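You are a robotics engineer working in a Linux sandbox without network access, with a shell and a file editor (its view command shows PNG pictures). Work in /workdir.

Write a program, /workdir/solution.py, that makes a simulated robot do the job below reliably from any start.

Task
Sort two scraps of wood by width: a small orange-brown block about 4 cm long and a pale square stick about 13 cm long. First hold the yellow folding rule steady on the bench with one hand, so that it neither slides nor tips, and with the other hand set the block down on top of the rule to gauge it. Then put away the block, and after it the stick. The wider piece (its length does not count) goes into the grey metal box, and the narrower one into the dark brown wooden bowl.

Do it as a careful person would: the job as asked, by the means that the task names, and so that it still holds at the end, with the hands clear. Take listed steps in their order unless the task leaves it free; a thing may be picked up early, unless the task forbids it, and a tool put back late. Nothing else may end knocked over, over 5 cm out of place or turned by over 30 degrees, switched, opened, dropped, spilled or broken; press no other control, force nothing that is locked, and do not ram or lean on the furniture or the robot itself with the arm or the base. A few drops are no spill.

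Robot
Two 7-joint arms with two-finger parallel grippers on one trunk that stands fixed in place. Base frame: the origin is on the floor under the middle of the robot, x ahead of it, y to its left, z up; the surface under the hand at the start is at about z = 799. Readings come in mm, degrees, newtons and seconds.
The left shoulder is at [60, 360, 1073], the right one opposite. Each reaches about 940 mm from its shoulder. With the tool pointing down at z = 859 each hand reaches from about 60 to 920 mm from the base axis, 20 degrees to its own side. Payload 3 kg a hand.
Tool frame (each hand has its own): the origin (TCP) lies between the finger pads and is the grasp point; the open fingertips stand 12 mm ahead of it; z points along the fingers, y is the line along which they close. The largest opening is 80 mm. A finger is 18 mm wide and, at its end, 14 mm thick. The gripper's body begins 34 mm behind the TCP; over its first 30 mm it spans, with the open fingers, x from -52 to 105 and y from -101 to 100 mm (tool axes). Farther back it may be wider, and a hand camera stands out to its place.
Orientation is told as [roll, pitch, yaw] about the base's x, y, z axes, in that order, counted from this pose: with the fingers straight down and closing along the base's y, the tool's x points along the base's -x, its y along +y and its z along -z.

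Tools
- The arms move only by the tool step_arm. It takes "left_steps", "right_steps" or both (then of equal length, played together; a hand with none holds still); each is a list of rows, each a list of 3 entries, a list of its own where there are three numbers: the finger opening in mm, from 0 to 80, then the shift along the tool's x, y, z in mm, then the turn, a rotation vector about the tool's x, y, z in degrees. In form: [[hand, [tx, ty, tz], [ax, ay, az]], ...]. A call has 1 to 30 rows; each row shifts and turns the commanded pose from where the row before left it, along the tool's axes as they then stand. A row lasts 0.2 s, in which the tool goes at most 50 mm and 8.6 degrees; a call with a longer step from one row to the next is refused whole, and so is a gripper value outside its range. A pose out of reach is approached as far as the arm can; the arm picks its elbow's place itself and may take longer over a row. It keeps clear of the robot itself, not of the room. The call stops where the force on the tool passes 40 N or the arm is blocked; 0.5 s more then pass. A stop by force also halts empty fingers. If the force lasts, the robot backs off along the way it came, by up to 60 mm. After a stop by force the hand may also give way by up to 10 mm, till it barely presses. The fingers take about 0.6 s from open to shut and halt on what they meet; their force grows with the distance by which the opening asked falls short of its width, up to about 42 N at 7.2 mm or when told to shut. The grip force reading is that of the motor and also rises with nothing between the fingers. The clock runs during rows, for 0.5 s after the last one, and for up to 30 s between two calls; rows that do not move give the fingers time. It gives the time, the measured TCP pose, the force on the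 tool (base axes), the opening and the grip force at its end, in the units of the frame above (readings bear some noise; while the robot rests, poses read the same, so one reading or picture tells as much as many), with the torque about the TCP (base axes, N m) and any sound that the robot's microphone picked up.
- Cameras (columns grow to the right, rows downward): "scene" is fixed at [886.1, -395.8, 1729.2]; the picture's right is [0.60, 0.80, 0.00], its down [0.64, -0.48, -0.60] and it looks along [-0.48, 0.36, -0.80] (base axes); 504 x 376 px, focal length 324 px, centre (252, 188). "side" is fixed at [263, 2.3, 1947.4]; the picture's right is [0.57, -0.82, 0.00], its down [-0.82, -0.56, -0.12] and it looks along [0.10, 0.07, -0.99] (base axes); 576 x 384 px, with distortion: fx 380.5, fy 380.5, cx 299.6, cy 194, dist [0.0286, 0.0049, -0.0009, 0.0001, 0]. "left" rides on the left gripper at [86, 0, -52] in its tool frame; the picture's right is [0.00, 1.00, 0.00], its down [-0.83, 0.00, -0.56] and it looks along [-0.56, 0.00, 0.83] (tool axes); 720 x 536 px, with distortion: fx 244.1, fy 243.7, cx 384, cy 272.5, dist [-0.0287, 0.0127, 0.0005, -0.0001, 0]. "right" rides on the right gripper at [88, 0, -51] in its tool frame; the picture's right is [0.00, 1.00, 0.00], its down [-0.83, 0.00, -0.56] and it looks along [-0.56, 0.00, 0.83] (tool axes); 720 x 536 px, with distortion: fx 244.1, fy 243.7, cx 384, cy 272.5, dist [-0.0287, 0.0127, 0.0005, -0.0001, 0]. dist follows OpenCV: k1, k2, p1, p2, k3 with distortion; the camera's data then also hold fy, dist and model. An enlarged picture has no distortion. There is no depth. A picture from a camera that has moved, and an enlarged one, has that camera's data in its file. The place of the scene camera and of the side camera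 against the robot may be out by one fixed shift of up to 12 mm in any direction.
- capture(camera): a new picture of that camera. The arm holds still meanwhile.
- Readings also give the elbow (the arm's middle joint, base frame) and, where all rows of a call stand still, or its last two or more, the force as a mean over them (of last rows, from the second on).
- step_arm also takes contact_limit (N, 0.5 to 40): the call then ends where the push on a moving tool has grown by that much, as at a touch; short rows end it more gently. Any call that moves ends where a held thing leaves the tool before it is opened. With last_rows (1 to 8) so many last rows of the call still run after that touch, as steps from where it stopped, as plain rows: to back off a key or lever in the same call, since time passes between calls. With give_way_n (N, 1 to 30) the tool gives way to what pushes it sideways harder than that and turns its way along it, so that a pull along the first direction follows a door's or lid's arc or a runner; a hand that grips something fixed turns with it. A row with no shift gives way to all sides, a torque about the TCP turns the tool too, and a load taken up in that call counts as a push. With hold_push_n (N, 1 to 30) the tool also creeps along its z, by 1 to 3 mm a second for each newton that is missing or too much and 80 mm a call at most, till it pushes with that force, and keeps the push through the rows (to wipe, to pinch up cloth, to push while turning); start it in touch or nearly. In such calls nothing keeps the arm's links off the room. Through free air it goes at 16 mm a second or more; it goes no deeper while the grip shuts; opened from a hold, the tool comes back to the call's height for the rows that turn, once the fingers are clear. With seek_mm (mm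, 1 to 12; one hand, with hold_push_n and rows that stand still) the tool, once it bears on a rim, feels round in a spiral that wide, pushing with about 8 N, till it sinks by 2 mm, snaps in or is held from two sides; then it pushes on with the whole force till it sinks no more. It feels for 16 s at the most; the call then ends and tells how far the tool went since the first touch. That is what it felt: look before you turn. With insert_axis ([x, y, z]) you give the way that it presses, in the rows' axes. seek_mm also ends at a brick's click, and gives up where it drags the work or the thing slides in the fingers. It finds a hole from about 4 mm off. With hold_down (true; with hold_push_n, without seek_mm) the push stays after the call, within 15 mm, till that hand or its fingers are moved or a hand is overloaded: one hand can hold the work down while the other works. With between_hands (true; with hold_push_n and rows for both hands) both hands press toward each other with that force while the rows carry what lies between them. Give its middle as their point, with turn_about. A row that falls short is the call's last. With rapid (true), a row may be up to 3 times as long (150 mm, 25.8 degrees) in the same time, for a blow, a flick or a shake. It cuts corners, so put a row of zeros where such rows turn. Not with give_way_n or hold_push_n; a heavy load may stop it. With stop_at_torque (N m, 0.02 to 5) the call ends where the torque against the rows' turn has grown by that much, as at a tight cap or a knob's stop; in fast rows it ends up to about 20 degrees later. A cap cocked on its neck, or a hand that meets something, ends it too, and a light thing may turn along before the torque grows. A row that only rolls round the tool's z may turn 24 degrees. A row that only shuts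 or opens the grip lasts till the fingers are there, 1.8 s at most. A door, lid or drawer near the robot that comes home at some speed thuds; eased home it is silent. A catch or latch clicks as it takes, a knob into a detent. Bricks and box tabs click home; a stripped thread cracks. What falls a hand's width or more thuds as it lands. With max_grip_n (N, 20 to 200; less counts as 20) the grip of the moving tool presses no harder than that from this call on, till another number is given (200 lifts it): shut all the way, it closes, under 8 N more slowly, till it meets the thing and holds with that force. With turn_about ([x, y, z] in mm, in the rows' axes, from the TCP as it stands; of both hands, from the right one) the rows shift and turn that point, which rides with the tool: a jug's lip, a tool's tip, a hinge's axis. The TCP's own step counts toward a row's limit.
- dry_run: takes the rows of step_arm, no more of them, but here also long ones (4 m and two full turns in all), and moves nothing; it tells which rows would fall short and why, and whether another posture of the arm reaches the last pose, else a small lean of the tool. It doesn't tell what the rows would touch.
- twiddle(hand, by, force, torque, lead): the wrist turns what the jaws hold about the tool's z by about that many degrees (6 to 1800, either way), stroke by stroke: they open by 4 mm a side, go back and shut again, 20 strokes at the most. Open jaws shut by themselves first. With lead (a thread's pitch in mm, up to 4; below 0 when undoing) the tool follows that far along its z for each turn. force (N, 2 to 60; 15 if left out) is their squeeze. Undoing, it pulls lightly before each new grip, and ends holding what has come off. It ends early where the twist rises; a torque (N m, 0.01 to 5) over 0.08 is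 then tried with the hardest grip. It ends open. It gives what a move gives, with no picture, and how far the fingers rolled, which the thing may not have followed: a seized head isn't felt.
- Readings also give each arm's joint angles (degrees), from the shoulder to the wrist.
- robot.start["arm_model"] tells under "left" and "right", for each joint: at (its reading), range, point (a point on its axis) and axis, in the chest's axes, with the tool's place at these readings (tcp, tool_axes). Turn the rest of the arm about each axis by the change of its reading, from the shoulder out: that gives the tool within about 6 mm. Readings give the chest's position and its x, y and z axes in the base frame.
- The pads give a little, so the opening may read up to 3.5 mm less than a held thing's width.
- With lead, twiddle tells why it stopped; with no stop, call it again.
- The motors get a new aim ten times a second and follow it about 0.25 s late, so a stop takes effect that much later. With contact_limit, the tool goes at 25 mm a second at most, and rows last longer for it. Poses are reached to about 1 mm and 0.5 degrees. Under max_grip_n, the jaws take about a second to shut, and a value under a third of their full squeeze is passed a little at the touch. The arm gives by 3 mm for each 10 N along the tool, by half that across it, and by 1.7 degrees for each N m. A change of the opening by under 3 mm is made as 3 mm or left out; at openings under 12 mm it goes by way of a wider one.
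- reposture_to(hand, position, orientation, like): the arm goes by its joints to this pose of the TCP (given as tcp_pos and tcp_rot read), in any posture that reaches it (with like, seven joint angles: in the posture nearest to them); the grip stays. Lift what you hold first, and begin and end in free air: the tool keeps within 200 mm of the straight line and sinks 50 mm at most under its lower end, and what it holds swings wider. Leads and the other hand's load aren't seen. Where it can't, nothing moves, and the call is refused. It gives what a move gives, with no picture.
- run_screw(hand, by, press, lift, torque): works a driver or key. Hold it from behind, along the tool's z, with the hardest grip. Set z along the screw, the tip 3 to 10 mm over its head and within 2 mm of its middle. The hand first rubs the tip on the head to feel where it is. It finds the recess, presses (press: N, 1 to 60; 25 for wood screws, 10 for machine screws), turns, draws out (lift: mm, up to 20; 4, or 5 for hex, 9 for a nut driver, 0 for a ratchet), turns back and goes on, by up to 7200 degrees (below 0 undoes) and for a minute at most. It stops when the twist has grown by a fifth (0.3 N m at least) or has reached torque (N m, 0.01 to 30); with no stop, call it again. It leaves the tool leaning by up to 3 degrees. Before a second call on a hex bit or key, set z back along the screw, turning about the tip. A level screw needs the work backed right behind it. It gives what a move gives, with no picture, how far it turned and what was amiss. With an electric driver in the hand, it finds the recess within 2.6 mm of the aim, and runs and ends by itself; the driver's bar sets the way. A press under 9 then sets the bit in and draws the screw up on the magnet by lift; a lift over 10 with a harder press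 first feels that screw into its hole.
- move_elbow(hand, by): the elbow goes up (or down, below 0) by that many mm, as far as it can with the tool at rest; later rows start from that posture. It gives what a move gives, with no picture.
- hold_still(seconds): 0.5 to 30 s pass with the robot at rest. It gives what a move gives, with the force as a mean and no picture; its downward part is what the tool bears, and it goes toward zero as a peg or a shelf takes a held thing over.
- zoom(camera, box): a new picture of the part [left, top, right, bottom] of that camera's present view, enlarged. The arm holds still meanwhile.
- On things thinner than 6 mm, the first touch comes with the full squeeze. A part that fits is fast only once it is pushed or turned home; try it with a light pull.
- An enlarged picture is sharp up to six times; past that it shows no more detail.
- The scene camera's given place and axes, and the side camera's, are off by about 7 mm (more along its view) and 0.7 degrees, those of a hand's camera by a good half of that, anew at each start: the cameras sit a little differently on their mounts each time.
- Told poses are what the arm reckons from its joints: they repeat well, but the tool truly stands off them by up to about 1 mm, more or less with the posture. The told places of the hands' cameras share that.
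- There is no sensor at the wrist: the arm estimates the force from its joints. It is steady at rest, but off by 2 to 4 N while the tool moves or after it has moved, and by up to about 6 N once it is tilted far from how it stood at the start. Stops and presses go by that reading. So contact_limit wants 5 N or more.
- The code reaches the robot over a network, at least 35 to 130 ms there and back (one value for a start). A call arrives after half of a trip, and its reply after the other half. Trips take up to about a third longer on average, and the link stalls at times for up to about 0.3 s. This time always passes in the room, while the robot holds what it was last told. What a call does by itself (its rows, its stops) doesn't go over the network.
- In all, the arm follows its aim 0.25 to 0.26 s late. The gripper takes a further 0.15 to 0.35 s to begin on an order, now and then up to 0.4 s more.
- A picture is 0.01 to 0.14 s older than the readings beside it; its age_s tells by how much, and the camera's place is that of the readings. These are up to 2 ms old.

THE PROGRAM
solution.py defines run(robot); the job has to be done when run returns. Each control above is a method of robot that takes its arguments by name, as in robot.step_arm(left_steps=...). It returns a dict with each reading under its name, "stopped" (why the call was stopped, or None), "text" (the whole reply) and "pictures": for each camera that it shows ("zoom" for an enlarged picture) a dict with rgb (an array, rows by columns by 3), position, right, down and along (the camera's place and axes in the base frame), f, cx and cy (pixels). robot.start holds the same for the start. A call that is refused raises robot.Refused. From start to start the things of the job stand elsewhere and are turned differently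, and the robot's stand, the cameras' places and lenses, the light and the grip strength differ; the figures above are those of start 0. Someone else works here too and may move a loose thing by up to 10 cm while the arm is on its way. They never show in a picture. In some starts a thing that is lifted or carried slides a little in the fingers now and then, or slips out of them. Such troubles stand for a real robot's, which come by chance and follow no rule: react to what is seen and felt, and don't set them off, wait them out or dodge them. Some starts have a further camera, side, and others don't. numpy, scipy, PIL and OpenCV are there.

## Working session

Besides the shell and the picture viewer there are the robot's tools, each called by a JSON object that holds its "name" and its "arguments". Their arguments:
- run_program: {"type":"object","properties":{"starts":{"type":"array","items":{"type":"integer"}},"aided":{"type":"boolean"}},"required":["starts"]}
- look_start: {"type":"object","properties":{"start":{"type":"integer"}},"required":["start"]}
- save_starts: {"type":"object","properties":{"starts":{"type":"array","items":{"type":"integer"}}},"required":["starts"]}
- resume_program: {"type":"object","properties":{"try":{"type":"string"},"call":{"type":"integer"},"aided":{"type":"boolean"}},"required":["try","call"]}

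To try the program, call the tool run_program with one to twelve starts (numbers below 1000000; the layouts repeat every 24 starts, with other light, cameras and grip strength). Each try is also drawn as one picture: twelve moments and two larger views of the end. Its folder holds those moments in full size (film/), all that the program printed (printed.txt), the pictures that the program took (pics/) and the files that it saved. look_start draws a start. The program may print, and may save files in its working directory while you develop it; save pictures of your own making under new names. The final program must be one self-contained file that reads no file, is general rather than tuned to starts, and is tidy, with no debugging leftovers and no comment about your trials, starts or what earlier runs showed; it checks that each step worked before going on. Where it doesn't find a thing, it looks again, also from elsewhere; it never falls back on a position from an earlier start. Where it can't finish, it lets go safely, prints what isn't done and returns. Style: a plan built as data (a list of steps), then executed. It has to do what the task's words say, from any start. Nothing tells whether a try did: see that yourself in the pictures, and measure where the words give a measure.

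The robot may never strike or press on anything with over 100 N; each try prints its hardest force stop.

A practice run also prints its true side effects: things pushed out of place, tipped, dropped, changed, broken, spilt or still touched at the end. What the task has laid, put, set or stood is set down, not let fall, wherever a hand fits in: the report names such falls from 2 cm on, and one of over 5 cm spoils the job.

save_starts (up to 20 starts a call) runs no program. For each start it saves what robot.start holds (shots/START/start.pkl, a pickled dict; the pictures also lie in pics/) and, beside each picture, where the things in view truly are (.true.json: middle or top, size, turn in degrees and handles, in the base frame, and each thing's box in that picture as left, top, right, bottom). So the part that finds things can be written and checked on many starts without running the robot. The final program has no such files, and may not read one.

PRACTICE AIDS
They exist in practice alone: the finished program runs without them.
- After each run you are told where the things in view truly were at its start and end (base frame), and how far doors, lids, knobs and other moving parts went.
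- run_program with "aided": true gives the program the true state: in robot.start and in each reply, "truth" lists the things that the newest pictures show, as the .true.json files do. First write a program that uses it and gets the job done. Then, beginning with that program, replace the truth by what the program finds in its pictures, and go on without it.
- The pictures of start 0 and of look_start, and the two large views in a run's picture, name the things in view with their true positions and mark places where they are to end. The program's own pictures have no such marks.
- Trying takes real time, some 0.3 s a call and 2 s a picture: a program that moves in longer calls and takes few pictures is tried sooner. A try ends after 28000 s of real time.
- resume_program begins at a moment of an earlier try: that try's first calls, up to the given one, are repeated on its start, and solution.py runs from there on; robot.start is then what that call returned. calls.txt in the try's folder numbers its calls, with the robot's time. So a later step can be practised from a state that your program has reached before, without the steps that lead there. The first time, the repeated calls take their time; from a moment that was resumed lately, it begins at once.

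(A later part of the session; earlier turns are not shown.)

View /workdir/v/m.png

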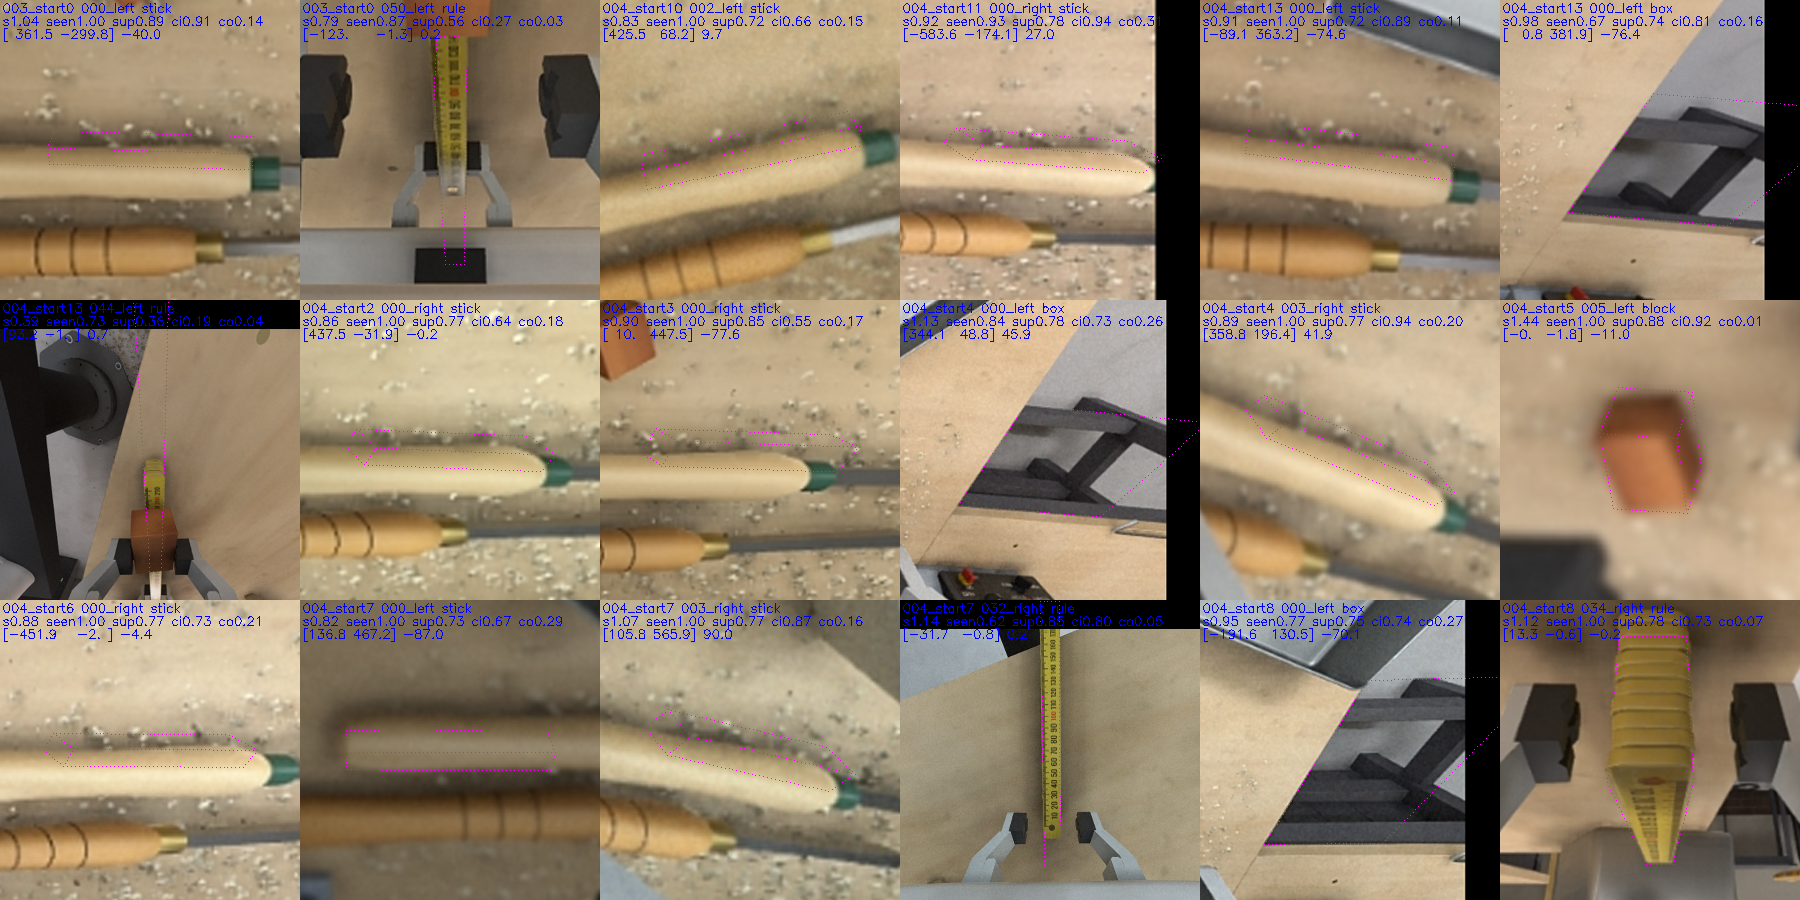

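```bash
cd /workdir && ls && cat src/a_head.py src/b_motion.py
```

```text
cal
data.py
det.pkl
inhand.py
mont.py
mounts.pkl
mrun.py
pics
runs
shots
solution.py
src
start0
t1.py
t2.py
t3.py
t4.py
t5.py
t6.py
t7.py
t8.py
tr.py
v
"""Gauge a wooden block on a folding rule, then sort block and stick by width.

Lengths are in mm and angles in degrees, in the base frame. A pose is the
vector [x, y, z, roll, pitch, yaw] of a hand's TCP. The job itself is the list
PLAN at the end of the file.
"""
import itertools
from dataclasses import dataclass, replace

import cv2
import numpy as np
from scipy import ndimage
from scipy.optimize import least_squares
from scipy.spatial.distance import cdist
from scipy.spatial.transform import Rotation

HANDS = ("left", "right")
SIDE = {"left": 1.0, "right": -1.0}
OTHER = {"left": "right", "right": "left"}

# The robot.
FINGERS_DOWN = np.diag([-1.0, 1.0, -1.0])
SHOULDER = {hand: np.array([60.0, 360.0 * SIDE[hand], 1073.0]) for hand in HANDS}
UPPER_ARM, FOREARM, WRIST_OFFSET, WRIST_TO_TCP = 327.0, 393.0, 88.0, 207.0
FULL_OPENING = 80.0
TIP_AHEAD = 12.0
BODY_BEHIND = 34.0
MAX_ROWS = 30

# The workplace: rough bench height, the stretch of it that is searched, and the
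# rough length, width and height by which each thing is recognised.
BENCH_GUESS = 800.0
WORK_AREA = ((220.0, 880.0), (-720.0, 720.0))
SIZES = {
    "rule": (235.0, 17.0, 34.0),
    "block": (42.0, 28.0, 24.0),
    "stick": (130.0, 20.0, 20.0),
    "box": (200.0, 140.0, 60.0),
    "bowl": (167.0, 167.0, 62.0),
}


class StepFailed(Exception):
    """A step of the plan did not have the effect it should have."""


# --------------------------------------------------------------------------
# Geometry
# --------------------------------------------------------------------------

def heading(yaw):
    return np.array([np.cos(np.radians(yaw)), np.sin(np.radians(yaw))])


def wrapped(angle, period=360.0):
    return (angle + period / 2) % period - period / 2


def tool_axes(pose):
    return Rotation.from_euler("xyz", pose[3:], degrees=True).as_matrix() @ FINGERS_DOWN


def from_tool(pose, points):
    return np.asarray(points) @ tool_axes(pose).T + pose[:3]


def shifted(pose, dx=0.0, dy=0.0, dz=0.0):
    return pose + [dx, dy, dz, 0, 0, 0]


def at_height(pose, z):
    return shifted(pose, dz=z - pose[2])


def lattice(*axes):
    """All combinations of the given coordinates, one point a row."""
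    return np.stack(np.meshgrid(*axes, indexing="ij"), -1).reshape(-1, len(axes))


@dataclass(frozen=True)
class Thing:
    """An upright thing: middle in the plane, turn, size and height of its foot."""
    name: str
    xy: np.ndarray
    yaw: float
    size: tuple
    foot: float

    @property
    def top(self):
        return self.foot + self.size[2]

    @property
    def axes(self):
        return np.array([heading(self.yaw), heading(self.yaw + 90)])

    def gap_to(self, points):
        """Distance of points from the thing; a vessel counts by its wall."""
        local = (points[:, :2] - self.xy) @ self.axes.T
        if self.name == "bowl":
            aside = np.linalg.norm(local, axis=1) - self.size[0] / 2
        else:
            aside = (np.abs(local) - np.array(self.size[:2]) / 2).max(axis=1)
        if self.name in ("box", "bowl"):
            aside = np.abs(aside + 2) - 6
        return np.maximum(aside, points[:, 2] - self.top)

    def covers(self, xy, margin=0.0):
        local = self.axes @ (xy - self.xy)
        if self.name == "bowl":
            return np.linalg.norm(local) < self.size[0] / 2 + margin
        return bool((np.abs(local) < np.array(self.size[:2]) / 2 + margin).all())


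def hand_points(opening):
    """Points on the fingers and on the underside of gripper and camera, in tool axes."""
    body = lattice(np.linspace(-32, 32, 8), np.linspace(-102, 102, 23), [-BODY_BEHIND])
    mount = lattice(np.linspace(-52, 105, 18), np.linspace(-24, 24, 5), [-BODY_BEHIND])
    fingers = [lattice([-9, 0, 9], side * (opening / 2 + np.linspace(0, thickness, 3)), [z])
               for side in (-1, 1) for z, thickness in ((TIP_AHEAD, 14), (-5, 16), (-20, 26))]
    return np.vstack([body, mount, *fingers])


def arm_bearing(hand, xy):
    dx, dy = xy - SHOULDER[hand][:2]
    return np.degrees(np.arctan2(dy, dx))


def hand_pose(hand, xy, z, yaw, pitch=0.0, roll=0.0):
    """A pose whose yaw is unwrapped round the middle of that wrist's range."""
    middle = arm_bearing(hand, np.asarray(xy)) - 45 * SIDE[hand]
    return np.array([*xy, z, roll, pitch, middle + wrapped(yaw - middle)])


def wrist_strain(hand, pose):
    """0 for a straight wrist, 1 near the end of its turn."""
    turn = SIDE[hand] * (pose[5] - arm_bearing(hand, pose[:2]))
    return turn / 105 if turn > 0 else -turn / 180


def arm_line(hand, pose):
    """Points along the middle of an arm with its elbow up."""
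    shoulder = SHOULDER[hand]
    outward = np.append(heading(arm_bearing(hand, pose[:2])), 0)
    back = from_tool(pose, [0, 0, -WRIST_TO_TCP])
    wrist = back - WRIST_OFFSET * outward
    span = np.linalg.norm(wrist - shoulder)
    along = (wrist - shoulder) / span
    up = np.array([0, 0, 1]) - along[2] * along
    reach = (span ** 2 + UPPER_ARM ** 2 - FOREARM ** 2) / (2 * span)
    rise = np.sqrt(max(UPPER_ARM ** 2 - reach ** 2, 0))
    elbow = shoulder + reach * along + rise * up / np.linalg.norm(up)
    joints = [from_tool(pose, [0, 0, -110]), back, wrist, elbow]
    return np.vstack([np.linspace(a, b, 10) for a, b in zip(joints, joints[1:])])


# --------------------------------------------------------------------------
# Motion
# --------------------------------------------------------------------------

def rows_along(poses, opening):
    """The rows of step_arm that lead from each pose to the next."""
    rows = []
    for here, there in zip(poses, poses[1:]):
        axes = tool_axes(here)
        turn = Rotation.from_matrix(axes.T @ tool_axes(there)).as_rotvec(degrees=True)
        rows.append([float(opening), (axes.T @ (there[:3] - here[:3])).tolist(), turn.tolist()])
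    return rows


def eased(waypoints, stride):
    """Poses at most a stride apart through the waypoints, slowing down at each."""
    poses = [waypoints[0]]
    for here, there in zip(waypoints, waypoints[1:]):
        change = there - here
        rows = max(np.linalg.norm(change[:3]) / stride, np.abs(change[3:]).sum() / 8.0)
        if rows > 0.005:
            count = int(np.ceil(rows * np.pi / 2))
            shares = (1 - np.cos(np.pi * np.arange(1, count + 1) / count)) / 2
            poses += [here + share * change for share in shares]
    return poses


class Arms:
    """Moves the hands by poses and keeps the newest readings."""

    def __init__(self, robot):
        self.robot = robot
        self.readings = robot.start
        self.opening = {hand: FULL_OPENING for hand in HANDS}

    def pose(self, hand):
        x, y, z = self.readings[f"{hand}_tcp_pos"]
        roll, pitch, yaw = self.readings[f"{hand}_tcp_rot"]
        return hand_pose(hand, (x, y), z, yaw, pitch, roll)

    def width(self, hand):
        return self.readings[f"{hand}_width"]

    def push(self, hand):
        """The upward force on a hand."""
        return self.readings[f"{hand}_contact_force"][2]

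    def _rows(self, paths):
        length = max(len(path) for path in paths.values())
        return {f"{hand}_steps": rows_along(path + path[-1:] * (length - len(path)), self.opening[hand])
                for hand, path in paths.items()}

    def _play(self, paths, **options):
        """Runs the paths; gives the reason if they were cut short."""
        rows = self._rows(paths)
        for first in range(0, max(map(len, rows.values())), MAX_ROWS):
            part = {key: value[first:first + MAX_ROWS] for key, value in rows.items()}
            self.readings = self.robot.step_arm(**part, **options)
            if self.readings["stopped"]:
                return self.readings["stopped"]
        return None

    def can_follow(self, legs):
        """Whether the legs, each a hand and its next pose, can be run one after another."""
        paths = {hand: [self.pose(hand)] for hand, _ in legs}
        for mover, pose in legs:
            for hand, path in paths.items():
                path.append(pose if hand == mover else path[-1])
        try:
            return "fall short" not in self.robot.dry_run(**self._rows(paths))["text"]
        except self.robot.Refused:
            return False

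    def move(self, routes, stride=45.0):
        """Takes each hand through its waypoints, in free air."""
        paths = {hand: eased([self.pose(hand), *route], stride) + route[-1:]
                 for hand, route in routes.items()}
        stopped = self._play(paths)
        if stopped:
            raise StepFailed(f"a move was stopped: {stopped}")
        for hand, route in routes.items():
            if np.linalg.norm((self.pose(hand) - route[-1])[:3]) > 8:
                raise StepFailed(f"the {hand} hand fell short of its goal")

    def settle(self, hand, pose):
        """Takes out what is left between a hand and a pose close by."""
        for _ in range(2):
            if np.abs(self.pose(hand) - pose).max() > 0.4:
                self.move({hand: [pose]}, stride=10.0)

    def feel(self, hand, pose, stride, limit=6.0):
        """Goes slowly straight toward a pose; tells whether it was stopped on the way."""
        here = self.pose(hand)
        count = max(1, int(np.ceil(np.linalg.norm((pose - here)[:3]) / stride)))
        return bool(self._play({hand: list(np.linspace(here, pose, count + 1))}, contact_limit=limit))

    def grip(self, hand, opening):
        """Drives the fingers to an opening; gives the width they stand at."""
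        self.opening[hand] = float(np.clip(opening, 0, FULL_OPENING))
        self._play({hand: [self.pose(hand)] * 3})
        return self.width(hand)
```

```bash
cd /workdir && cat src/c_view.py src/d_find.py
```

```text
# --------------------------------------------------------------------------
# Pictures and calibration
# --------------------------------------------------------------------------

def sample(image, pixels):
    """The image's values at an array (rows by columns by 2) of pixel places."""
    return cv2.remap(image, np.clip(pixels, -9, 9999).astype(np.float32), None,
                     cv2.INTER_LINEAR, borderMode=cv2.BORDER_REPLICATE)


def plane_grid(area, z, step):
    """Points of a level plane as an array; rows go along x and columns along y."""
    xs, ys = (np.arange(low, high, step) for low, high in area)
    return lattice(xs, ys, [z]).reshape(len(xs), len(ys), 3)


def fill_hull(mask, pixels, value):
    hull = cv2.convexHull(np.clip(pixels, -2000, 3000).round().astype(np.int32))
    cv2.fillConvexPoly(mask, hull, value)


def peak_shift(before, peak, after):
    """Where the parabola through three neighbouring values has its top."""
    return np.clip((after - before) / np.maximum(4 * peak - 2 * before - 2 * after, 1e-9), -0.5, 0.5)


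class View:
    """A picture with its camera. A hand's camera also knows that hand's pose and opening."""

    def __init__(self, picture, pose=None, opening=FULL_OPENING):
        self.picture, self.pose, self.opening = picture, pose, opening
        self.focal = np.array([picture["f"], picture.get("fy", picture["f"])])
        self.centre = np.array([picture["cx"], picture["cy"]]) - 0.5
        self.lens = np.array(picture.get("dist", np.zeros(5)), float)
        self.remount(np.zeros(6))
        red, green, blue = cv2.split(np.log(
            cv2.GaussianBlur(picture["rgb"].astype(np.float32), (0, 0), 0.8) + 6))
        self.tones = cv2.merge([(red + green) / 2, red - green, green - blue])
        self.clear = self._clear_of_hand()
        tones, seen = self.on_plane(((330, 700), (-500, 500)), BENCH_GUESS, 8.0)
        self.tones -= np.median(tones[seen] if seen.sum() > 50 else self.tones[self.clear > 0], axis=0)

    def remount(self, mount):
        """Corrects the camera's place by a shift and a turn in its own axes."""
        told = np.array([self.picture[key] for key in ("right", "down", "along")], float)
        self.position = np.array(self.picture["position"], float) + mount[:3] @ told
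        self.axes = Rotation.from_rotvec(mount[3:], degrees=True).as_matrix() @ told

    def _clear_of_hand(self):
        clear = np.pad(np.ones(np.array(self.tones.shape[:2]) - 4, np.uint8), 2)
        if self.pose is not None:
            for side in (-1, 1):
                for levels in (((12, 0, 15), (-6, 0, 15)), ((-6, 9, 18), (-24, 9, 27), (-36, 2, 27))):
                    corners = [[x, side * (self.opening / 2 + y), z]
                               for z, *ys in levels for y in ys for x in (-11, 11)]
                    fill_hull(clear, self.project(from_tool(self.pose, corners)), 0)
            clear[int(0.87 * len(clear)):] = 0
        return clear

    def project(self, points):
        local = (points - self.position) @ self.axes.T
        depth = np.maximum(local[..., 2], 0.4 * np.linalg.norm(local[..., :2], axis=-1) + 1e-6)
        x, y = local[..., 0] / depth, local[..., 1] / depth
        k1, k2, p1, p2, k3 = self.lens
        r2 = x * x + y * y
        gain = 1 + r2 * (k1 + r2 * (k2 + r2 * k3))
        bent = np.stack([x * gain + 2 * p1 * x * y + p2 * (r2 + 2 * x * x),
                         y * gain + 2 * p2 * x * y + p1 * (r2 + 2 * y * y)], -1)
        return bent * self.focal + self.centre

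    def cast(self, pixels, z):
        """The points of a level plane that are seen at these pixels."""
        straight = cv2.undistortPoints(((pixels - self.centre) / self.focal)[:, None], np.eye(3), self.lens)
        rays = np.column_stack([straight[:, 0], np.ones(len(pixels))]) @ self.axes
        return self.position + rays * (z - self.position[2]) / rays[:, 2:]

    def sees(self, pixels):
        return sample(self.clear * np.float32(1), pixels) > 0.99

    def on_plane(self, area, z, step):
        """The picture as if it lay in a level plane: tones, and where they are known."""
        pixels = self.project(plane_grid(area, z, step))
        return sample(self.tones, pixels), self.sees(pixels)


PAD_OUTLINE = np.array([[8.7, 0.0, 9.3], [8.7, 9.3, 9.3], [8.7, 9.3, -5.5],
                        [8.7, 8.1, -5.6], [-8.4, 8.1, -5.6], [-8.4, 0.0, -5.6]])


def pad_outline(view, side):
    return from_tool(view.pose, (PAD_OUTLINE + [0, view.opening / 2, 0]) * [1, side, 1])


def find_pad(views, side):
    """The pixel at which all these views show the middle of a finger's dark pad."""
    outline = pad_outline(views[0], side)
    corners = views[0].project(outline)
    points, normals = [], []
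    for a, b in zip(corners, corners[1:]):
        inner = list(np.linspace(a, b, int(np.linalg.norm(b - a) / 2))[1:-1])
        points += inner
        normals += [side * np.array([b[1] - a[1], a[0] - b[0]]) / np.linalg.norm(b - a)] * len(inner)
    points, normals = np.array(points), 1.2 * np.array(normals)
    light = np.mean([np.exp(0.5 * view.tones[..., 0]) for view in views], axis=0)
    best = np.zeros(2)
    for reach, step in ((30, 1.0), (1.5, 0.1)):
        steps = np.arange(-reach, reach + step, step)
        shifts = best + lattice(steps, steps)
        moved = shifts[:, None] + points
        rise = sample(light, moved + normals) - sample(light, moved - normals)
        best = shifts[np.argmax(np.tanh(rise / 0.25).sum(axis=1))]
    return views[0].project(outline.mean(axis=0)) + best


def match_grain(first, second, bench, reach):
    """Pixels at which two views show the same patches of the bench top."""
    step, half = 1.5, 14
    middle = (first.pose[:2] + second.pose[:2]) / 2
    area = ((middle[0] - 200, middle[0] + 300), (middle[1] - 350, middle[1] + 350))
    grid = plane_grid(area, bench, step)
    grains, bare = [], True
    for view in (first, second):
        tones, seen = view.on_plane(area, bench, step)
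        light = tones[..., 0]
        grain = cv2.GaussianBlur(light, (0, 0), 1.0) - cv2.GaussianBlur(light, (0, 0), 3.5)
        grains.append(np.tanh(grain / 0.03))
        bare = bare & seen & (np.abs(cv2.blur(tones, (3, 3))[..., 1:]).max(axis=2) < 0.1)
    bare = ndimage.minimum_filter(bare, 2 * half + 7)
    wide = half + reach
    pairs = []
    for i, j in lattice(*(np.arange(wide, n - wide, half) for n in bare.shape)):
        if bare[i, j]:
            fit = cv2.matchTemplate(grains[1][i - wide:i + wide + 1, j - wide:j + wide + 1],
                                    grains[0][i - half:i + half + 1, j - half:j + half + 1], cv2.TM_CCOEFF_NORMED)
            a, b = np.unravel_index(fit.argmax(), fit.shape)
            if fit[a, b] > 0.55 and 0 < min(a, b) and max(a, b) < 2 * reach:
                shift = np.array([a + peak_shift(*fit[a - 1:a + 2, b]), b + peak_shift(*fit[a, b - 1:b + 2]), reach])
                pairs.append([grid[i, j], grid[i, j] + step * (shift - reach)])
    pairs = np.array(pairs).reshape(-1, 2, 3)
    return first.project(pairs[:, 0]), second.project(pairs[:, 1])


def calibrate(views):
    """How a hand's camera sits on its mount, and how high the bench is.

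    The camera has to see the finger pads where they are, and the grain of the
    bench at the same place from every pose.
    """
    def remount(unknowns):
        for view in views:
            view.remount(unknowns[:6])

    def misfit(unknowns):
        remount(unknowns)
        bench = BENCH_GUESS + unknowns[6]
        terms = [unknowns / [5, 5, 5, 0.5, 0.5, 0.5, 100]]
        for side, pixel in pads.items():
            terms += [2 * (view.project(pad_outline(view, side).mean(axis=0)) - pixel) for view in views]
        for a, b, in_a, in_b in matches:
            apart = (a.cast(in_a, bench) - b.cast(in_b, bench))[:, :2].ravel()
            terms.append(apart / np.sqrt(1 + (apart / scale) ** 2))
        return np.concatenate(terms)

    unknowns = np.zeros(7)
    for reach, scale in ((0, 20.0), (24, 3.0), (4, 1.0)):
        pads = {side: find_pad(views, side) for side in (-1, 1)}
        matches = [(a, b, *match_grain(a, b, BENCH_GUESS + unknowns[6], reach))
                   for a, b in itertools.combinations(views, 2) if reach]
        matches = [match for match in matches if len(match[2])]
        unknowns = least_squares(misfit, unknowns).x
        remount(unknowns)
    global DBG; DBG = (misfit(unknowns), pads, matches)
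    return unknowns[:6], BENCH_GUESS + unknowns[6], sum(len(match[2]) for match in matches)


# --------------------------------------------------------------------------
# Finding things
# --------------------------------------------------------------------------

# Tones are lightness, redness and yellowness, as logarithms against the bench top.
# For each thing: its tones, their spread, and how much each counts at its edges.
LOOKS = {
    "rule": ((-0.2, -0.03, 0.58), (1.0, 0.10, 0.28), (0.1, 0.5, 1.0), 0.05),
    "block": ((-0.3, 0.34, 0.25), (0.9, 0.12, 0.16), (0.2, 1.5, 0.3), 0.035),
    "stick": ((0.03, 0.02, 0.075), (0.35, 0.05, 0.06), (1.0, 0.5, 1.5), 0.035),
    "box": ((-0.3, -0.16, -0.22), (1.6, 0.09, 0.13), (0.3, 1.0, 1.0), 0.04),
    "bowl": ((-1.1, 0.18, 0.06), (0.55, 0.12, 0.14), (0.4, 1.0, 0.0), 0.06),
}


def likeness(name, tones):
    """From 0 to 1, how well tones match the colour of a thing."""
    middle, spread = np.float32(LOOKS[name][:2])
    return 1 / (1 + (((tones - middle) / spread) ** 2).sum(axis=-1) ** 2)


def corners_of(thing):
    """Points whose hull is the thing."""
    if thing.name == "bowl":
        rings = lattice([0.5, 0.425, 0.225], np.arange(0, 360, 7.5))
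        levels = np.repeat([0.98, 0.45, 0.0], len(rings) // 3)
        unit = np.column_stack([rings[:, :1] * heading(rings[:, 1]).T, levels])
    else:
        unit = lattice([-0.5, 0.5], [-0.5, 0.5], [0, 1])
    local = unit * thing.size
    return np.column_stack([thing.xy + local[:, :2] @ thing.axes, thing.foot + local[:, 2]])


def visible_edges(view, thing):
    """Pairs of corner numbers: the edges by which a thing stands out in a view."""
    if thing.name in ("rule", "bowl"):
        hull = cv2.convexHull(view.project(corners_of(thing)).astype(np.float32), returnPoints=False)[:, 0]
        return np.column_stack([hull, np.roll(hull, -1)])
    eye = thing.axes @ (view.position[:2] - thing.xy) / thing.size[:2]
    eye = np.append(eye * (thing.name != "box"), 1)
    signs = lattice([-1, 1], [-1, 1], [-1, 1])
    return np.array([(a, b) for a, b in itertools.combinations(range(8), 2)
                     if (signs[a] == signs[b]).sum() == 2 and ((signs[a] + signs[b]) * eye > 1.3).any()])


class Outline:
    """The visible edges of a thing, cut into short pieces."""

    def __init__(self, view, thing):
        corners = corners_of(thing)
        edges = visible_edges(view, thing)
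        lengths = np.linalg.norm(np.diff(view.project(corners)[edges], axis=1)[:, 0], axis=1)
        counts = np.clip(lengths // 9, 1, 14).astype(int)
        self.ends = np.repeat(edges, counts, axis=0)
        self.shares = np.concatenate([(np.arange(n) + 0.5) / n for n in counts])
        self.weights = np.repeat(np.sqrt(np.minimum(lengths, 130)) / counts, counts)
        self.pixels = view.project(self.points(thing))
        self.tangents = view.project(self.points(thing, 0.35 / np.repeat(counts, counts))) - self.pixels
        normals = self.tangents[:, ::-1] * [1, -1]
        outward = np.sign((normals * (self.pixels - view.project(corners.mean(axis=0)))).sum(axis=1))
        self.normals = normals * (outward / np.maximum(np.linalg.norm(normals, axis=1), 1e-6))[:, None]

    def points(self, thing, slide=0.0):
        first, last = corners_of(thing)[self.ends.T]
        return first + (self.shares + slide)[:, None] * (last - first)


def top_template(name, size, yaw, step):
    """Weights for edge direction and colour that answer to the top face of a thing."""
    half = int((np.hypot(*size[:2]) / 2 + 16) / step)
    steps = step * np.arange(-half, half + 1)
    offsets = lattice(steps, steps).reshape(len(steps), -1, 2)
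    if name == "bowl":
        outside = np.linalg.norm(offsets, axis=2) - size[0] / 2
        edge = np.maximum(0, 1 - np.abs(outside) / step)
        edge, facing = edge / edge.sum(), np.arctan2(offsets[..., 1], offsets[..., 0])
    else:
        beyond = np.abs(offsets @ np.array([heading(yaw), heading(yaw + 90)]).T) - np.array(size[:2]) / 2
        outside = beyond.max(axis=2)
        ends, flanks = (np.maximum(0, 1 - np.abs(beyond[..., k]) / step) * (beyond[..., 1 - k] < 0) for k in (0, 1))
        edge, facing = 0.3 * ends / ends.sum() - 0.7 * flanks / flanks.sum(), np.radians(yaw)
    within, around = outside < 0, (outside > 5) & (outside < 16)
    colour = within / within.sum() - 0.7 * around / around.sum()
    return np.dstack([edge * np.cos(2 * facing), edge * np.sin(2 * facing), colour]).astype(np.float32)


def propose(view, name, size, foot, area, count=3):
    """The places in an area where the picture looks most like the thing."""
    step = 4.0 if name in ("box", "bowl") else 2.5
    margin = np.hypot(*size[:2]) / 2 + 20
    tones, seen = view.on_plane(area, foot + size[2], step)
    spots = plane_grid(area, 0, step)[ndimage.binary_erosion(seen & (likeness(name, tones) > 0.5))][:, :2]
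    if len(spots) * step ** 2 < 0.05 * size[0] * size[1]:
        return []
    area = np.column_stack([spots.min(axis=0) - 20 - margin, spots.max(axis=0) + 20 + margin])
    tones, seen = view.on_plane(area, foot + size[2], step)
    weighted = cv2.GaussianBlur(tones, (0, 0), 0.7) * np.float32(LOOKS[name][2])
    dx, dy = np.gradient(weighted, axis=(0, 1))
    xx, yy, xy = (dx * dx).sum(axis=2), (dy * dy).sum(axis=2), (dx * dy).sum(axis=2)
    strength = xx + yy + 0.025 ** 2
    evidence = np.dstack([(xx - yy) / strength, 2 * xy / strength, likeness(name, tones)]) * seen[..., None]
    yaws = [0.0] if name == "bowl" else np.arange(0, 180, np.degrees(3.5 * step / size[0]))
    scores = np.array([cv2.matchTemplate(evidence.astype(np.float32), top_template(name, size, yaw, step), cv2.TM_CCORR)
                       for yaw in yaws])
    best = scores.max(axis=0)
    corner = area[:, 0] + step * (len(evidence) - len(best)) / 2
    peaks = np.argwhere((best == ndimage.maximum_filter(best, 11)) & (best > 0.35))
    peaks = sorted(peaks, key=lambda at: -best[tuple(at)])[:count]
    global DBG; DBG = [best[tuple(at)] for at in peaks]
    return [Thing(name, corner + step * at, yaws[scores[:, at[0], at[1]].argmax()], size, foot) for at in peaks]


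def align(view, thing):
    """Shifts a proposal by its whole outline, as a side can pass for the top face."""
    away = thing.axes @ (thing.xy - view.position[:2]) * thing.size[2] / (view.position[2] - thing.top)
    shifts = lattice(*(np.arange(min(d, 0) - 6, max(d, 0) + 7, 1.5) for d in np.clip(away, -45, 45))) @ thing.axes
    outline = Outline(view, thing)
    pixels = view.project(outline.points(thing) + np.pad(shifts, ((0, 0), (0, 1)))[:, None])
    within, around = (sample(view.tones, pixels + k * outline.normals) for k in (-2, 2))
    contrast = np.tanh(np.linalg.norm((within - around) * LOOKS[thing.name][2], axis=2) / 0.2)
    contrast += likeness(thing.name, within) / 2 - likeness(thing.name, around) / 2
    best = np.argmax((contrast * view.sees(pixels)) @ outline.weights)
    return replace(thing, xy=thing.xy + shifts[best])


def nearest_edges(view, name, outline, span):
    """For each piece of an outline: the picture's edge beside it, whether it is in view, and whether there is one."""
    across = np.arange(-span - 1.5, span + 1.75, 0.5)
    lines = outline.pixels[:, None] + across[:, None] * outline.normals[:, None]
    profile = np.mean([sample(view.tones, lines + k * outline.tangents[:, None]) for k in np.linspace(-1, 1, 7)], axis=0)
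    slope = np.linalg.norm((profile[:, 4:] - profile[:, :-4]) * LOOKS[name][2], axis=2)
    across = across[3:-3]
    crest = (slope[:, 1:-1] >= slope[:, :-2]) & (slope[:, 1:-1] >= slope[:, 2:])
    best = np.argmax(crest * np.sqrt(slope[:, 1:-1]) * np.exp(-(across / span) ** 2), axis=1)
    rows = np.arange(len(best))
    offset = across[best] + 0.5 * peak_shift(*(slope[rows, best + k] for k in range(3)))
    seen = view.sees(lines).all(axis=1)
    return outline.pixels + offset[:, None] * outline.normals, seen, seen & crest[rows, best] & (slope[rows, best + 1] > LOOKS[name][3])


def fit_edges(view, thing):
    """Moves and sizes a thing until its edges lie on those of the picture.

    Gives the thing, the share of its outline that is in view, and the share of
    that which the picture bears out.
    """
    usual = np.array(thing.size[:2])

    def varied(change):
        return replace(thing, xy=thing.xy + change[:2], yaw=thing.yaw + change[2],
                       size=tuple(np.add(thing.size, [*change[3:], 0])))

    def misfit(change):
        candidate = varied(change)
        apart = ((view.project(outline.points(candidate)) - found) * outline.normals).sum(axis=1) / tolerance
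        return np.concatenate([(apart / np.sqrt(1 + apart ** 2))[usable], change[:3] / 30, (candidate.size[:2] - usual) / 6])

    for reach in (7.0, 4.0, 2.5):
        outline = Outline(view, thing)
        scale = view.focal[0] / np.linalg.norm(view.position - [*thing.xy, thing.top])
        tolerance = 0.7 + reach * scale * (0.3 if thing.size[1] > 80 else 0.2)
        found, seen, usable = nearest_edges(view, thing.name, outline, np.ceil(reach * scale + 1.5))
        if usable.sum() < 5:
            return thing, 0.0, 0.0
        fit = least_squares(misfit, np.zeros(5), xtol=1e-3, ftol=1e-3)
        thing = varied(fit.x)
    in_view = outline.weights[seen].sum()
    return thing, in_view / outline.weights.sum(), outline.weights[usable] @ (np.abs(fit.fun[:-5]) < 0.83) / in_view


def colour_match(view, thing):
    """How much the top of a thing has its colour, and how much the bench next to it has."""
    spots = lattice(np.linspace(-0.42, 0.42, 12), np.linspace(-0.3, 0.3, 5)) * thing.size[:2]
    top = view.project(np.column_stack([thing.xy + spots @ thing.axes, np.full(len(spots), thing.top)]))
    grown = replace(thing, size=np.add(thing.size, [16, 16, 4]))
    hull = cv2.convexHull(view.project(corners_of(grown)).astype(np.float32))[:, 0]
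    ring = np.vstack([np.linspace(a, b, 6) for a, b in zip(hull, np.roll(hull, 1, axis=0))])
    return [(likeness(thing.name, sample(view.tones, pixels)) * view.sees(pixels)).sum() / max(view.sees(pixels).sum(), 1)
            for pixels in (top[None], ring[None])]
```

```bash
cd /workdir && cat src/c_truth.py src/d_job0.py src/z_dev.py
```

```text
class Eyes:
    NAMES = {"folding rule": "rule", "wood offcut": "block", "ash pen blank": "stick", "offcut tray": "box", "walnut bowl": "bowl"}
    def __init__(self, robot, arms):
        self.robot, self.arms, self.things, self.bench = robot, arms, {}, BENCH_GUESS
    def look(self, hand):
        r = self.robot.capture(camera=hand)
        for t in r["truth"]:
            if t["name"] in self.NAMES:
                n = self.NAMES[t["name"]]
                self.things[n] = Thing(n, np.array(t["centre"][:2]), t["yaw"], SIZES[n], t["foot_top_z"][0])
                if n == "box": self.bench = t["foot_top_z"][0]
    def crowding(self, points):
        return 0.0


def lookout(hand, bench, far=False):
    x, y, yaw = (600.0, 210.0, -15.0) if far else (400.0, 310.0, 15.0)
    return hand_pose(hand, (x, SIDE[hand] * y), bench + (250 if far else 290), SIDE[hand] * yaw)


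class Job:
    def __init__(self, robot):
        self.robot = robot
        self.arms = Arms(robot)
        self.eyes = Eyes(robot, self.arms)
        self.things = self.eyes.things

    def route(self, start, goal):
        level = max(self.eyes.bench + 105, min(start[2], goal[2]))
        return [at_height(start, max(level, start[2])), at_height(goal, max(level, goal[2])), goal]

    def travel(self, hand, goal):
        self.arms.move({hand: self.route(self.arms.pose(hand), goal)})

    def cramp(self, pose, opening, ignore):
        points = from_tool(pose, hand_points(opening))
        gap = min(t.gap_to(points).min() for n, t in self.things.items() if n not in ignore)
        gap = min(gap, points[:, 2].min() - self.eyes.bench + 4)
        return 4 * max(0, 8 - gap) + 20 * max(0, 3 - gap)

    def survey(self):
        for far in (True, False):
            self.arms.move({h: [lookout(h, BENCH_GUESS, far)] for h in HANDS})
            for h in HANDS: self.eyes.look(h)

    def grasps(self, hand, thing):
        out = []
        length, width, height = thing.size
        for turn, slide, depth, roll in itertools.product((0, 90, 180, 270), (0, -15, 15, -30, 30), (15, 12, 9), (0, -7, 7)):
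            across, along = (length, width) if turn % 180 else (width, length)
            if across > 60 or abs(slide) > along / 4: continue
            pose = hand_pose(hand, thing.xy + slide * heading(thing.yaw + turn), thing.top - depth + TIP_AHEAD, thing.yaw + turn, 0, roll)
            strain = wrist_strain(hand, pose)
            if strain > 1: continue
            cost = self.cramp(pose, across + 20, [thing.name]) + 6 * strain ** 2 + abs(slide) * 0.3 + (15 - depth) * 1.5 + abs(roll) * 2 + (across - width) * 0.3
            out.append((cost, pose, across))
        return sorted(out, key=lambda c: c[0])

    def pick(self, hand, name):
        arms = self.arms
        for _ in range(4):
            thing = self.things[name]
            for cost, pose, across in self.grasps(hand, thing)[:30]:
                hover = shifted(pose, dz=75)
                if arms.can_follow([(hand, p) for p in self.route(arms.pose(hand), hover) + [pose]]): break
            else: raise StepFailed("no grasp")
            print("grasp", name, round(cost, 1), pose.round(1))
            self.travel(hand, hover)
            self.eyes.look(hand)
            if np.linalg.norm(self.things[name].xy - thing.xy) > 3: continue
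            arms.grip(hand, across + 20)
            arms.move({hand: [shifted(pose, dz=28)]})
            arms.settle(hand, shifted(pose, dz=28))
            self.eyes.look(hand)
            if np.linalg.norm(self.things[name].xy - thing.xy) > 3: continue
            print("touch", arms.feel(hand, pose, 3.0), (arms.pose(hand) - pose).round(1))
            print("width", arms.grip(hand, 0))
            self.eyes.look(hand)
            self.below = arms.pose(hand)[2] - thing.foot
            self.across = across
            arms.move({hand: [at_height(pose, self.eyes.bench + 105)]}, 25)
            self.eyes.look(hand)
            return
        raise StepFailed("pick")

    def stances(self, holder, placer):
        rule = self.things["rule"]
        out = []
        for end in (0, 180):
            outward = heading(rule.yaw + end)
            holds, sets = [], []
            for flip, lean, depth, inset in itertools.product((0, 180), (0, 15, 30), (22, 14), (22, 45)):
                pose = hand_pose(holder, rule.xy + (rule.size[0] / 2 - inset) * outward, rule.top - depth + TIP_AHEAD, rule.yaw + end + flip, -lean if flip else lean)
                s = wrist_strain(holder, pose)
                if s < 1: holds.append((self.cramp(pose, 40, ["rule", "block"]) + 6 * s * s + lean * 0.15 + (22 - depth) * 0.5, pose))
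            for turn, inset in itertools.product((0, 90, 180, 270), (38, 60)):
                pose = hand_pose(placer, rule.xy - (rule.size[0] / 2 - inset) * outward, rule.top + self.below, rule.yaw + end + turn)
                s = wrist_strain(placer, pose)
                if s < 1: sets.append((self.cramp(pose, 60, ["rule", "block"]) + 6 * s * s + (5 if turn % 180 else 0), pose))
            for (c1, hold), (c2, place) in itertools.product(holds, sets):
                arm_gap = cdist(arm_line(holder, hold), arm_line(placer, place)).min()
                hand_gap = cdist(from_tool(hold, hand_points(40))[:, :2], from_tool(place, hand_points(60))[:, :2]).min()
                if hand_gap > 15:
                    out.append((c1 + c2 + 0.3 * max(0, 200 - arm_gap) + 0.3 * max(0, 60 - hand_gap), hold, place, arm_gap, hand_gap))
        return sorted(out, key=lambda c: c[0])

    def hold(self, holder, placer):
        arms = self.arms
        for _ in range(4):
            rule = self.things["rule"]
            for k, (cost, hold, place, ag, hg) in enumerate(self.stances(holder, placer)[:60]):
                away = (place - hold)[:2] / np.linalg.norm((place - hold)[:2])
                wait = at_height(shifted(place, *(50 * away + [0, 90 * SIDE[placer]])), self.eyes.bench + 105)
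                hover = shifted(hold, dz=75)
                legs = [(placer, p) for p in self.route(arms.pose(placer), wait)] + [(holder, p) for p in self.route(arms.pose(holder), hover) + [hold]]
                legs += [(placer, p) for p in self.route(wait, place) + [shifted(place, *(-10 * away))]]
                ok = arms.can_follow(legs)
                print("stance", k, round(cost, 1), hold.round(), place.round(), round(ag), round(hg), ok)
                if ok: break
            else: raise StepFailed("no stance")
            self.travel(placer, wait)
            self.travel(holder, hover)
            self.eyes.look(holder)
            if np.linalg.norm(self.things["rule"].xy - rule.xy) > 3:
                self.travel(holder, lookout(holder, self.eyes.bench)); continue
            arms.grip(holder, 40)
            arms.move({holder: [shifted(hold, dz=32)]})
            arms.settle(holder, shifted(hold, dz=32))
            self.eyes.look(holder)
            print("touch", arms.feel(holder, hold, 3.0), (arms.pose(holder) - hold).round(1))
            arms.settle(holder, hold)
            self.eyes.look(holder)
            print("width", arms.grip(holder, 0), arms.push(holder))
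            arms.move({holder: [shifted(arms.pose(holder), dz=-1.5)]})
            print("push", arms.push(holder), (arms.pose(holder) - hold).round(1))
            self.place, self.wait = place, wait
            return

    def gauge(self, holder, placer):
        arms, place = self.arms, self.place
        self.travel(placer, shifted(place, dz=20))
        arms.settle(placer, shifted(place, dz=20))
        self.eyes.look(placer)
        print("touch", arms.feel(placer, shifted(place, dz=4), 3.0), arms.feel(placer, shifted(place, dz=-6), 0.7, 5), (arms.pose(placer) - place).round(1), arms.push(placer))
        arms.grip(placer, self.across + 20)
        print((arms.pose(placer) - place).round(1), arms.push(placer))
        arms.move({placer: [shifted(place, dz=45)]}, 20)
        self.robot.hold_still(seconds=1.5)
        self.eyes.look(placer); self.eyes.look(holder); self.eyes.look("scene")
        print("on rule", self.things["block"], self.things["rule"])
        again = at_height(place, self.things["block"].top - 10 + TIP_AHEAD)
        arms.move({placer: [shifted(again, dz=15)]}, 20)
        arms.feel(placer, again, 3.0)
        print("width", arms.grip(placer, 0))
        self.below = arms.pose(placer)[2] - self.things["block"].foot
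        self.travel(placer, self.wait)
        arms.grip(holder, 40)
        self.travel(holder, lookout(holder, self.eyes.bench))
        arms.grip(holder, 80)

    def put(self, hand, name, vessel):
        arms = self.arms
        for _ in range(4):
            v = self.things[vessel]
            yaws = [v.yaw + t for t in (0, 90, 180, 270)] if vessel == "box" else [arm_bearing(hand, v.xy)]
            pose = min((hand_pose(hand, v.xy, v.foot + self.below, y) for y in yaws), key=lambda p: wrist_strain(hand, p))
            self.travel(hand, at_height(pose, self.eyes.bench + 105))
            self.eyes.look(hand)
            if np.linalg.norm(self.things[vessel].xy - v.xy) > 3: continue
            arms.feel(hand, shifted(pose, dz=10 if vessel == "box" else 45), 5.0)
            print("touch", arms.feel(hand, at_height(pose, v.top - BODY_BEHIND - 4), 0.8, 5), (arms.pose(hand) - pose).round(1), arms.push(hand), "body over rim", arms.pose(hand)[2] + BODY_BEHIND - v.top)
            self.eyes.look(hand)
            print(self.things[name])
            arms.grip(hand, self.across + 16)
            arms.move({hand: [at_height(pose, self.eyes.bench + 130)]}, 20)
            arms.grip(hand, 80)
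            self.eyes.look(hand)
            print(self.things[name])
            self.travel(hand, lookout(hand, self.eyes.bench))
            self.eyes.look(hand)
            return


def run(robot):
    job = Job(robot)
    try:
        job.survey()
        job.pick("left", "block")
        job.hold("right", "left")
        job.gauge("right", "left")
        job.put("left", "block", "box")
        job.pick("right", "stick")
        job.put("right", "stick", "bowl")
    except StepFailed as e:
        print("FAILED", e)
        robot.hold_still(seconds=1.5)
        for c in ("left", "right", "scene"): job.eyes.look(c)


# ---- development harness ----
import pickle as _pickle
_run = run
_NAMES = {"folding rule": "rule", "wood offcut": "block", "ash pen blank": "stick", "offcut tray": "box", "walnut bowl": "bowl"}
class _Spy:
    def __init__(self, robot):
        self._r = robot; self.start = robot.start; self.Refused = robot.Refused
        self.n = 0; self.log = []; self.state = {k: v for k, v in robot.start.items() if k.startswith(("left_", "right_", "clock"))}
        self.truth = {}; self._note(robot.start, "start", {})
    def _note(self, r, name, kw):
        self.state.update({k: v for k, v in r.items() if k.startswith(("left_", "right_", "clock"))})
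        for t in r.get("truth") or []:
            n = _NAMES.get(t["name"], t["name"]); old = self.truth.get(n)
            if old and np.linalg.norm(np.subtract(old["centre"], t["centre"])) > 1.8:
                d = {h: np.linalg.norm(np.subtract(self.state[h + "_tcp_pos"], t["centre"])) for h in HANDS}
                if n not in ("block", "stick") or min(d.values()) > 35:
                    print(f"   [truth] call {self.n} t={self.state['clock']} {n} moved {old['centre']} {old.get('yaw')} -> {t['centre']} {t.get('yaw')} tilt {t.get('tilt')}", self.state["left_tcp_pos"], self.state["right_tcp_pos"])
            self.truth[n] = t
        if r.get("stopped"): print(f"   [stop] call {self.n}", r["stopped"].replace("the force on the tool changed by as much as was asked; the commanded pose now lies on the row's line, as far along as the tool got", "touch"))
        for line in r["text"].split("\n"):
            if name != "start" and not line.startswith(("left_", "right_", "clock", "chest", "taken", "every row")) and "joints allow" not in line and "of its own" not in line and line != r.get("stopped"):
                print(f"   [text] call {self.n}", line[:230])
        self.log.append(dict(n=self.n, call=name, kw={k: v for k, v in kw.items() if "steps" not in k}, state=dict(self.state), truth=dict(self.truth), stopped=r.get("stopped")))
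    def __getattr__(self, name):
        def call(**kw):
            self.n += 1
            r = getattr(self._r, name)(**kw)
            self._note(r, name, kw)
            return r
        return call
def run(robot):
    global _SPY
    _SPY = spy = _Spy(robot)
    try:
        _run(spy)
    finally:
        _pickle.dump(spy.log, open("log.pkl", "wb"))
        print("END", " " * 1500)
```

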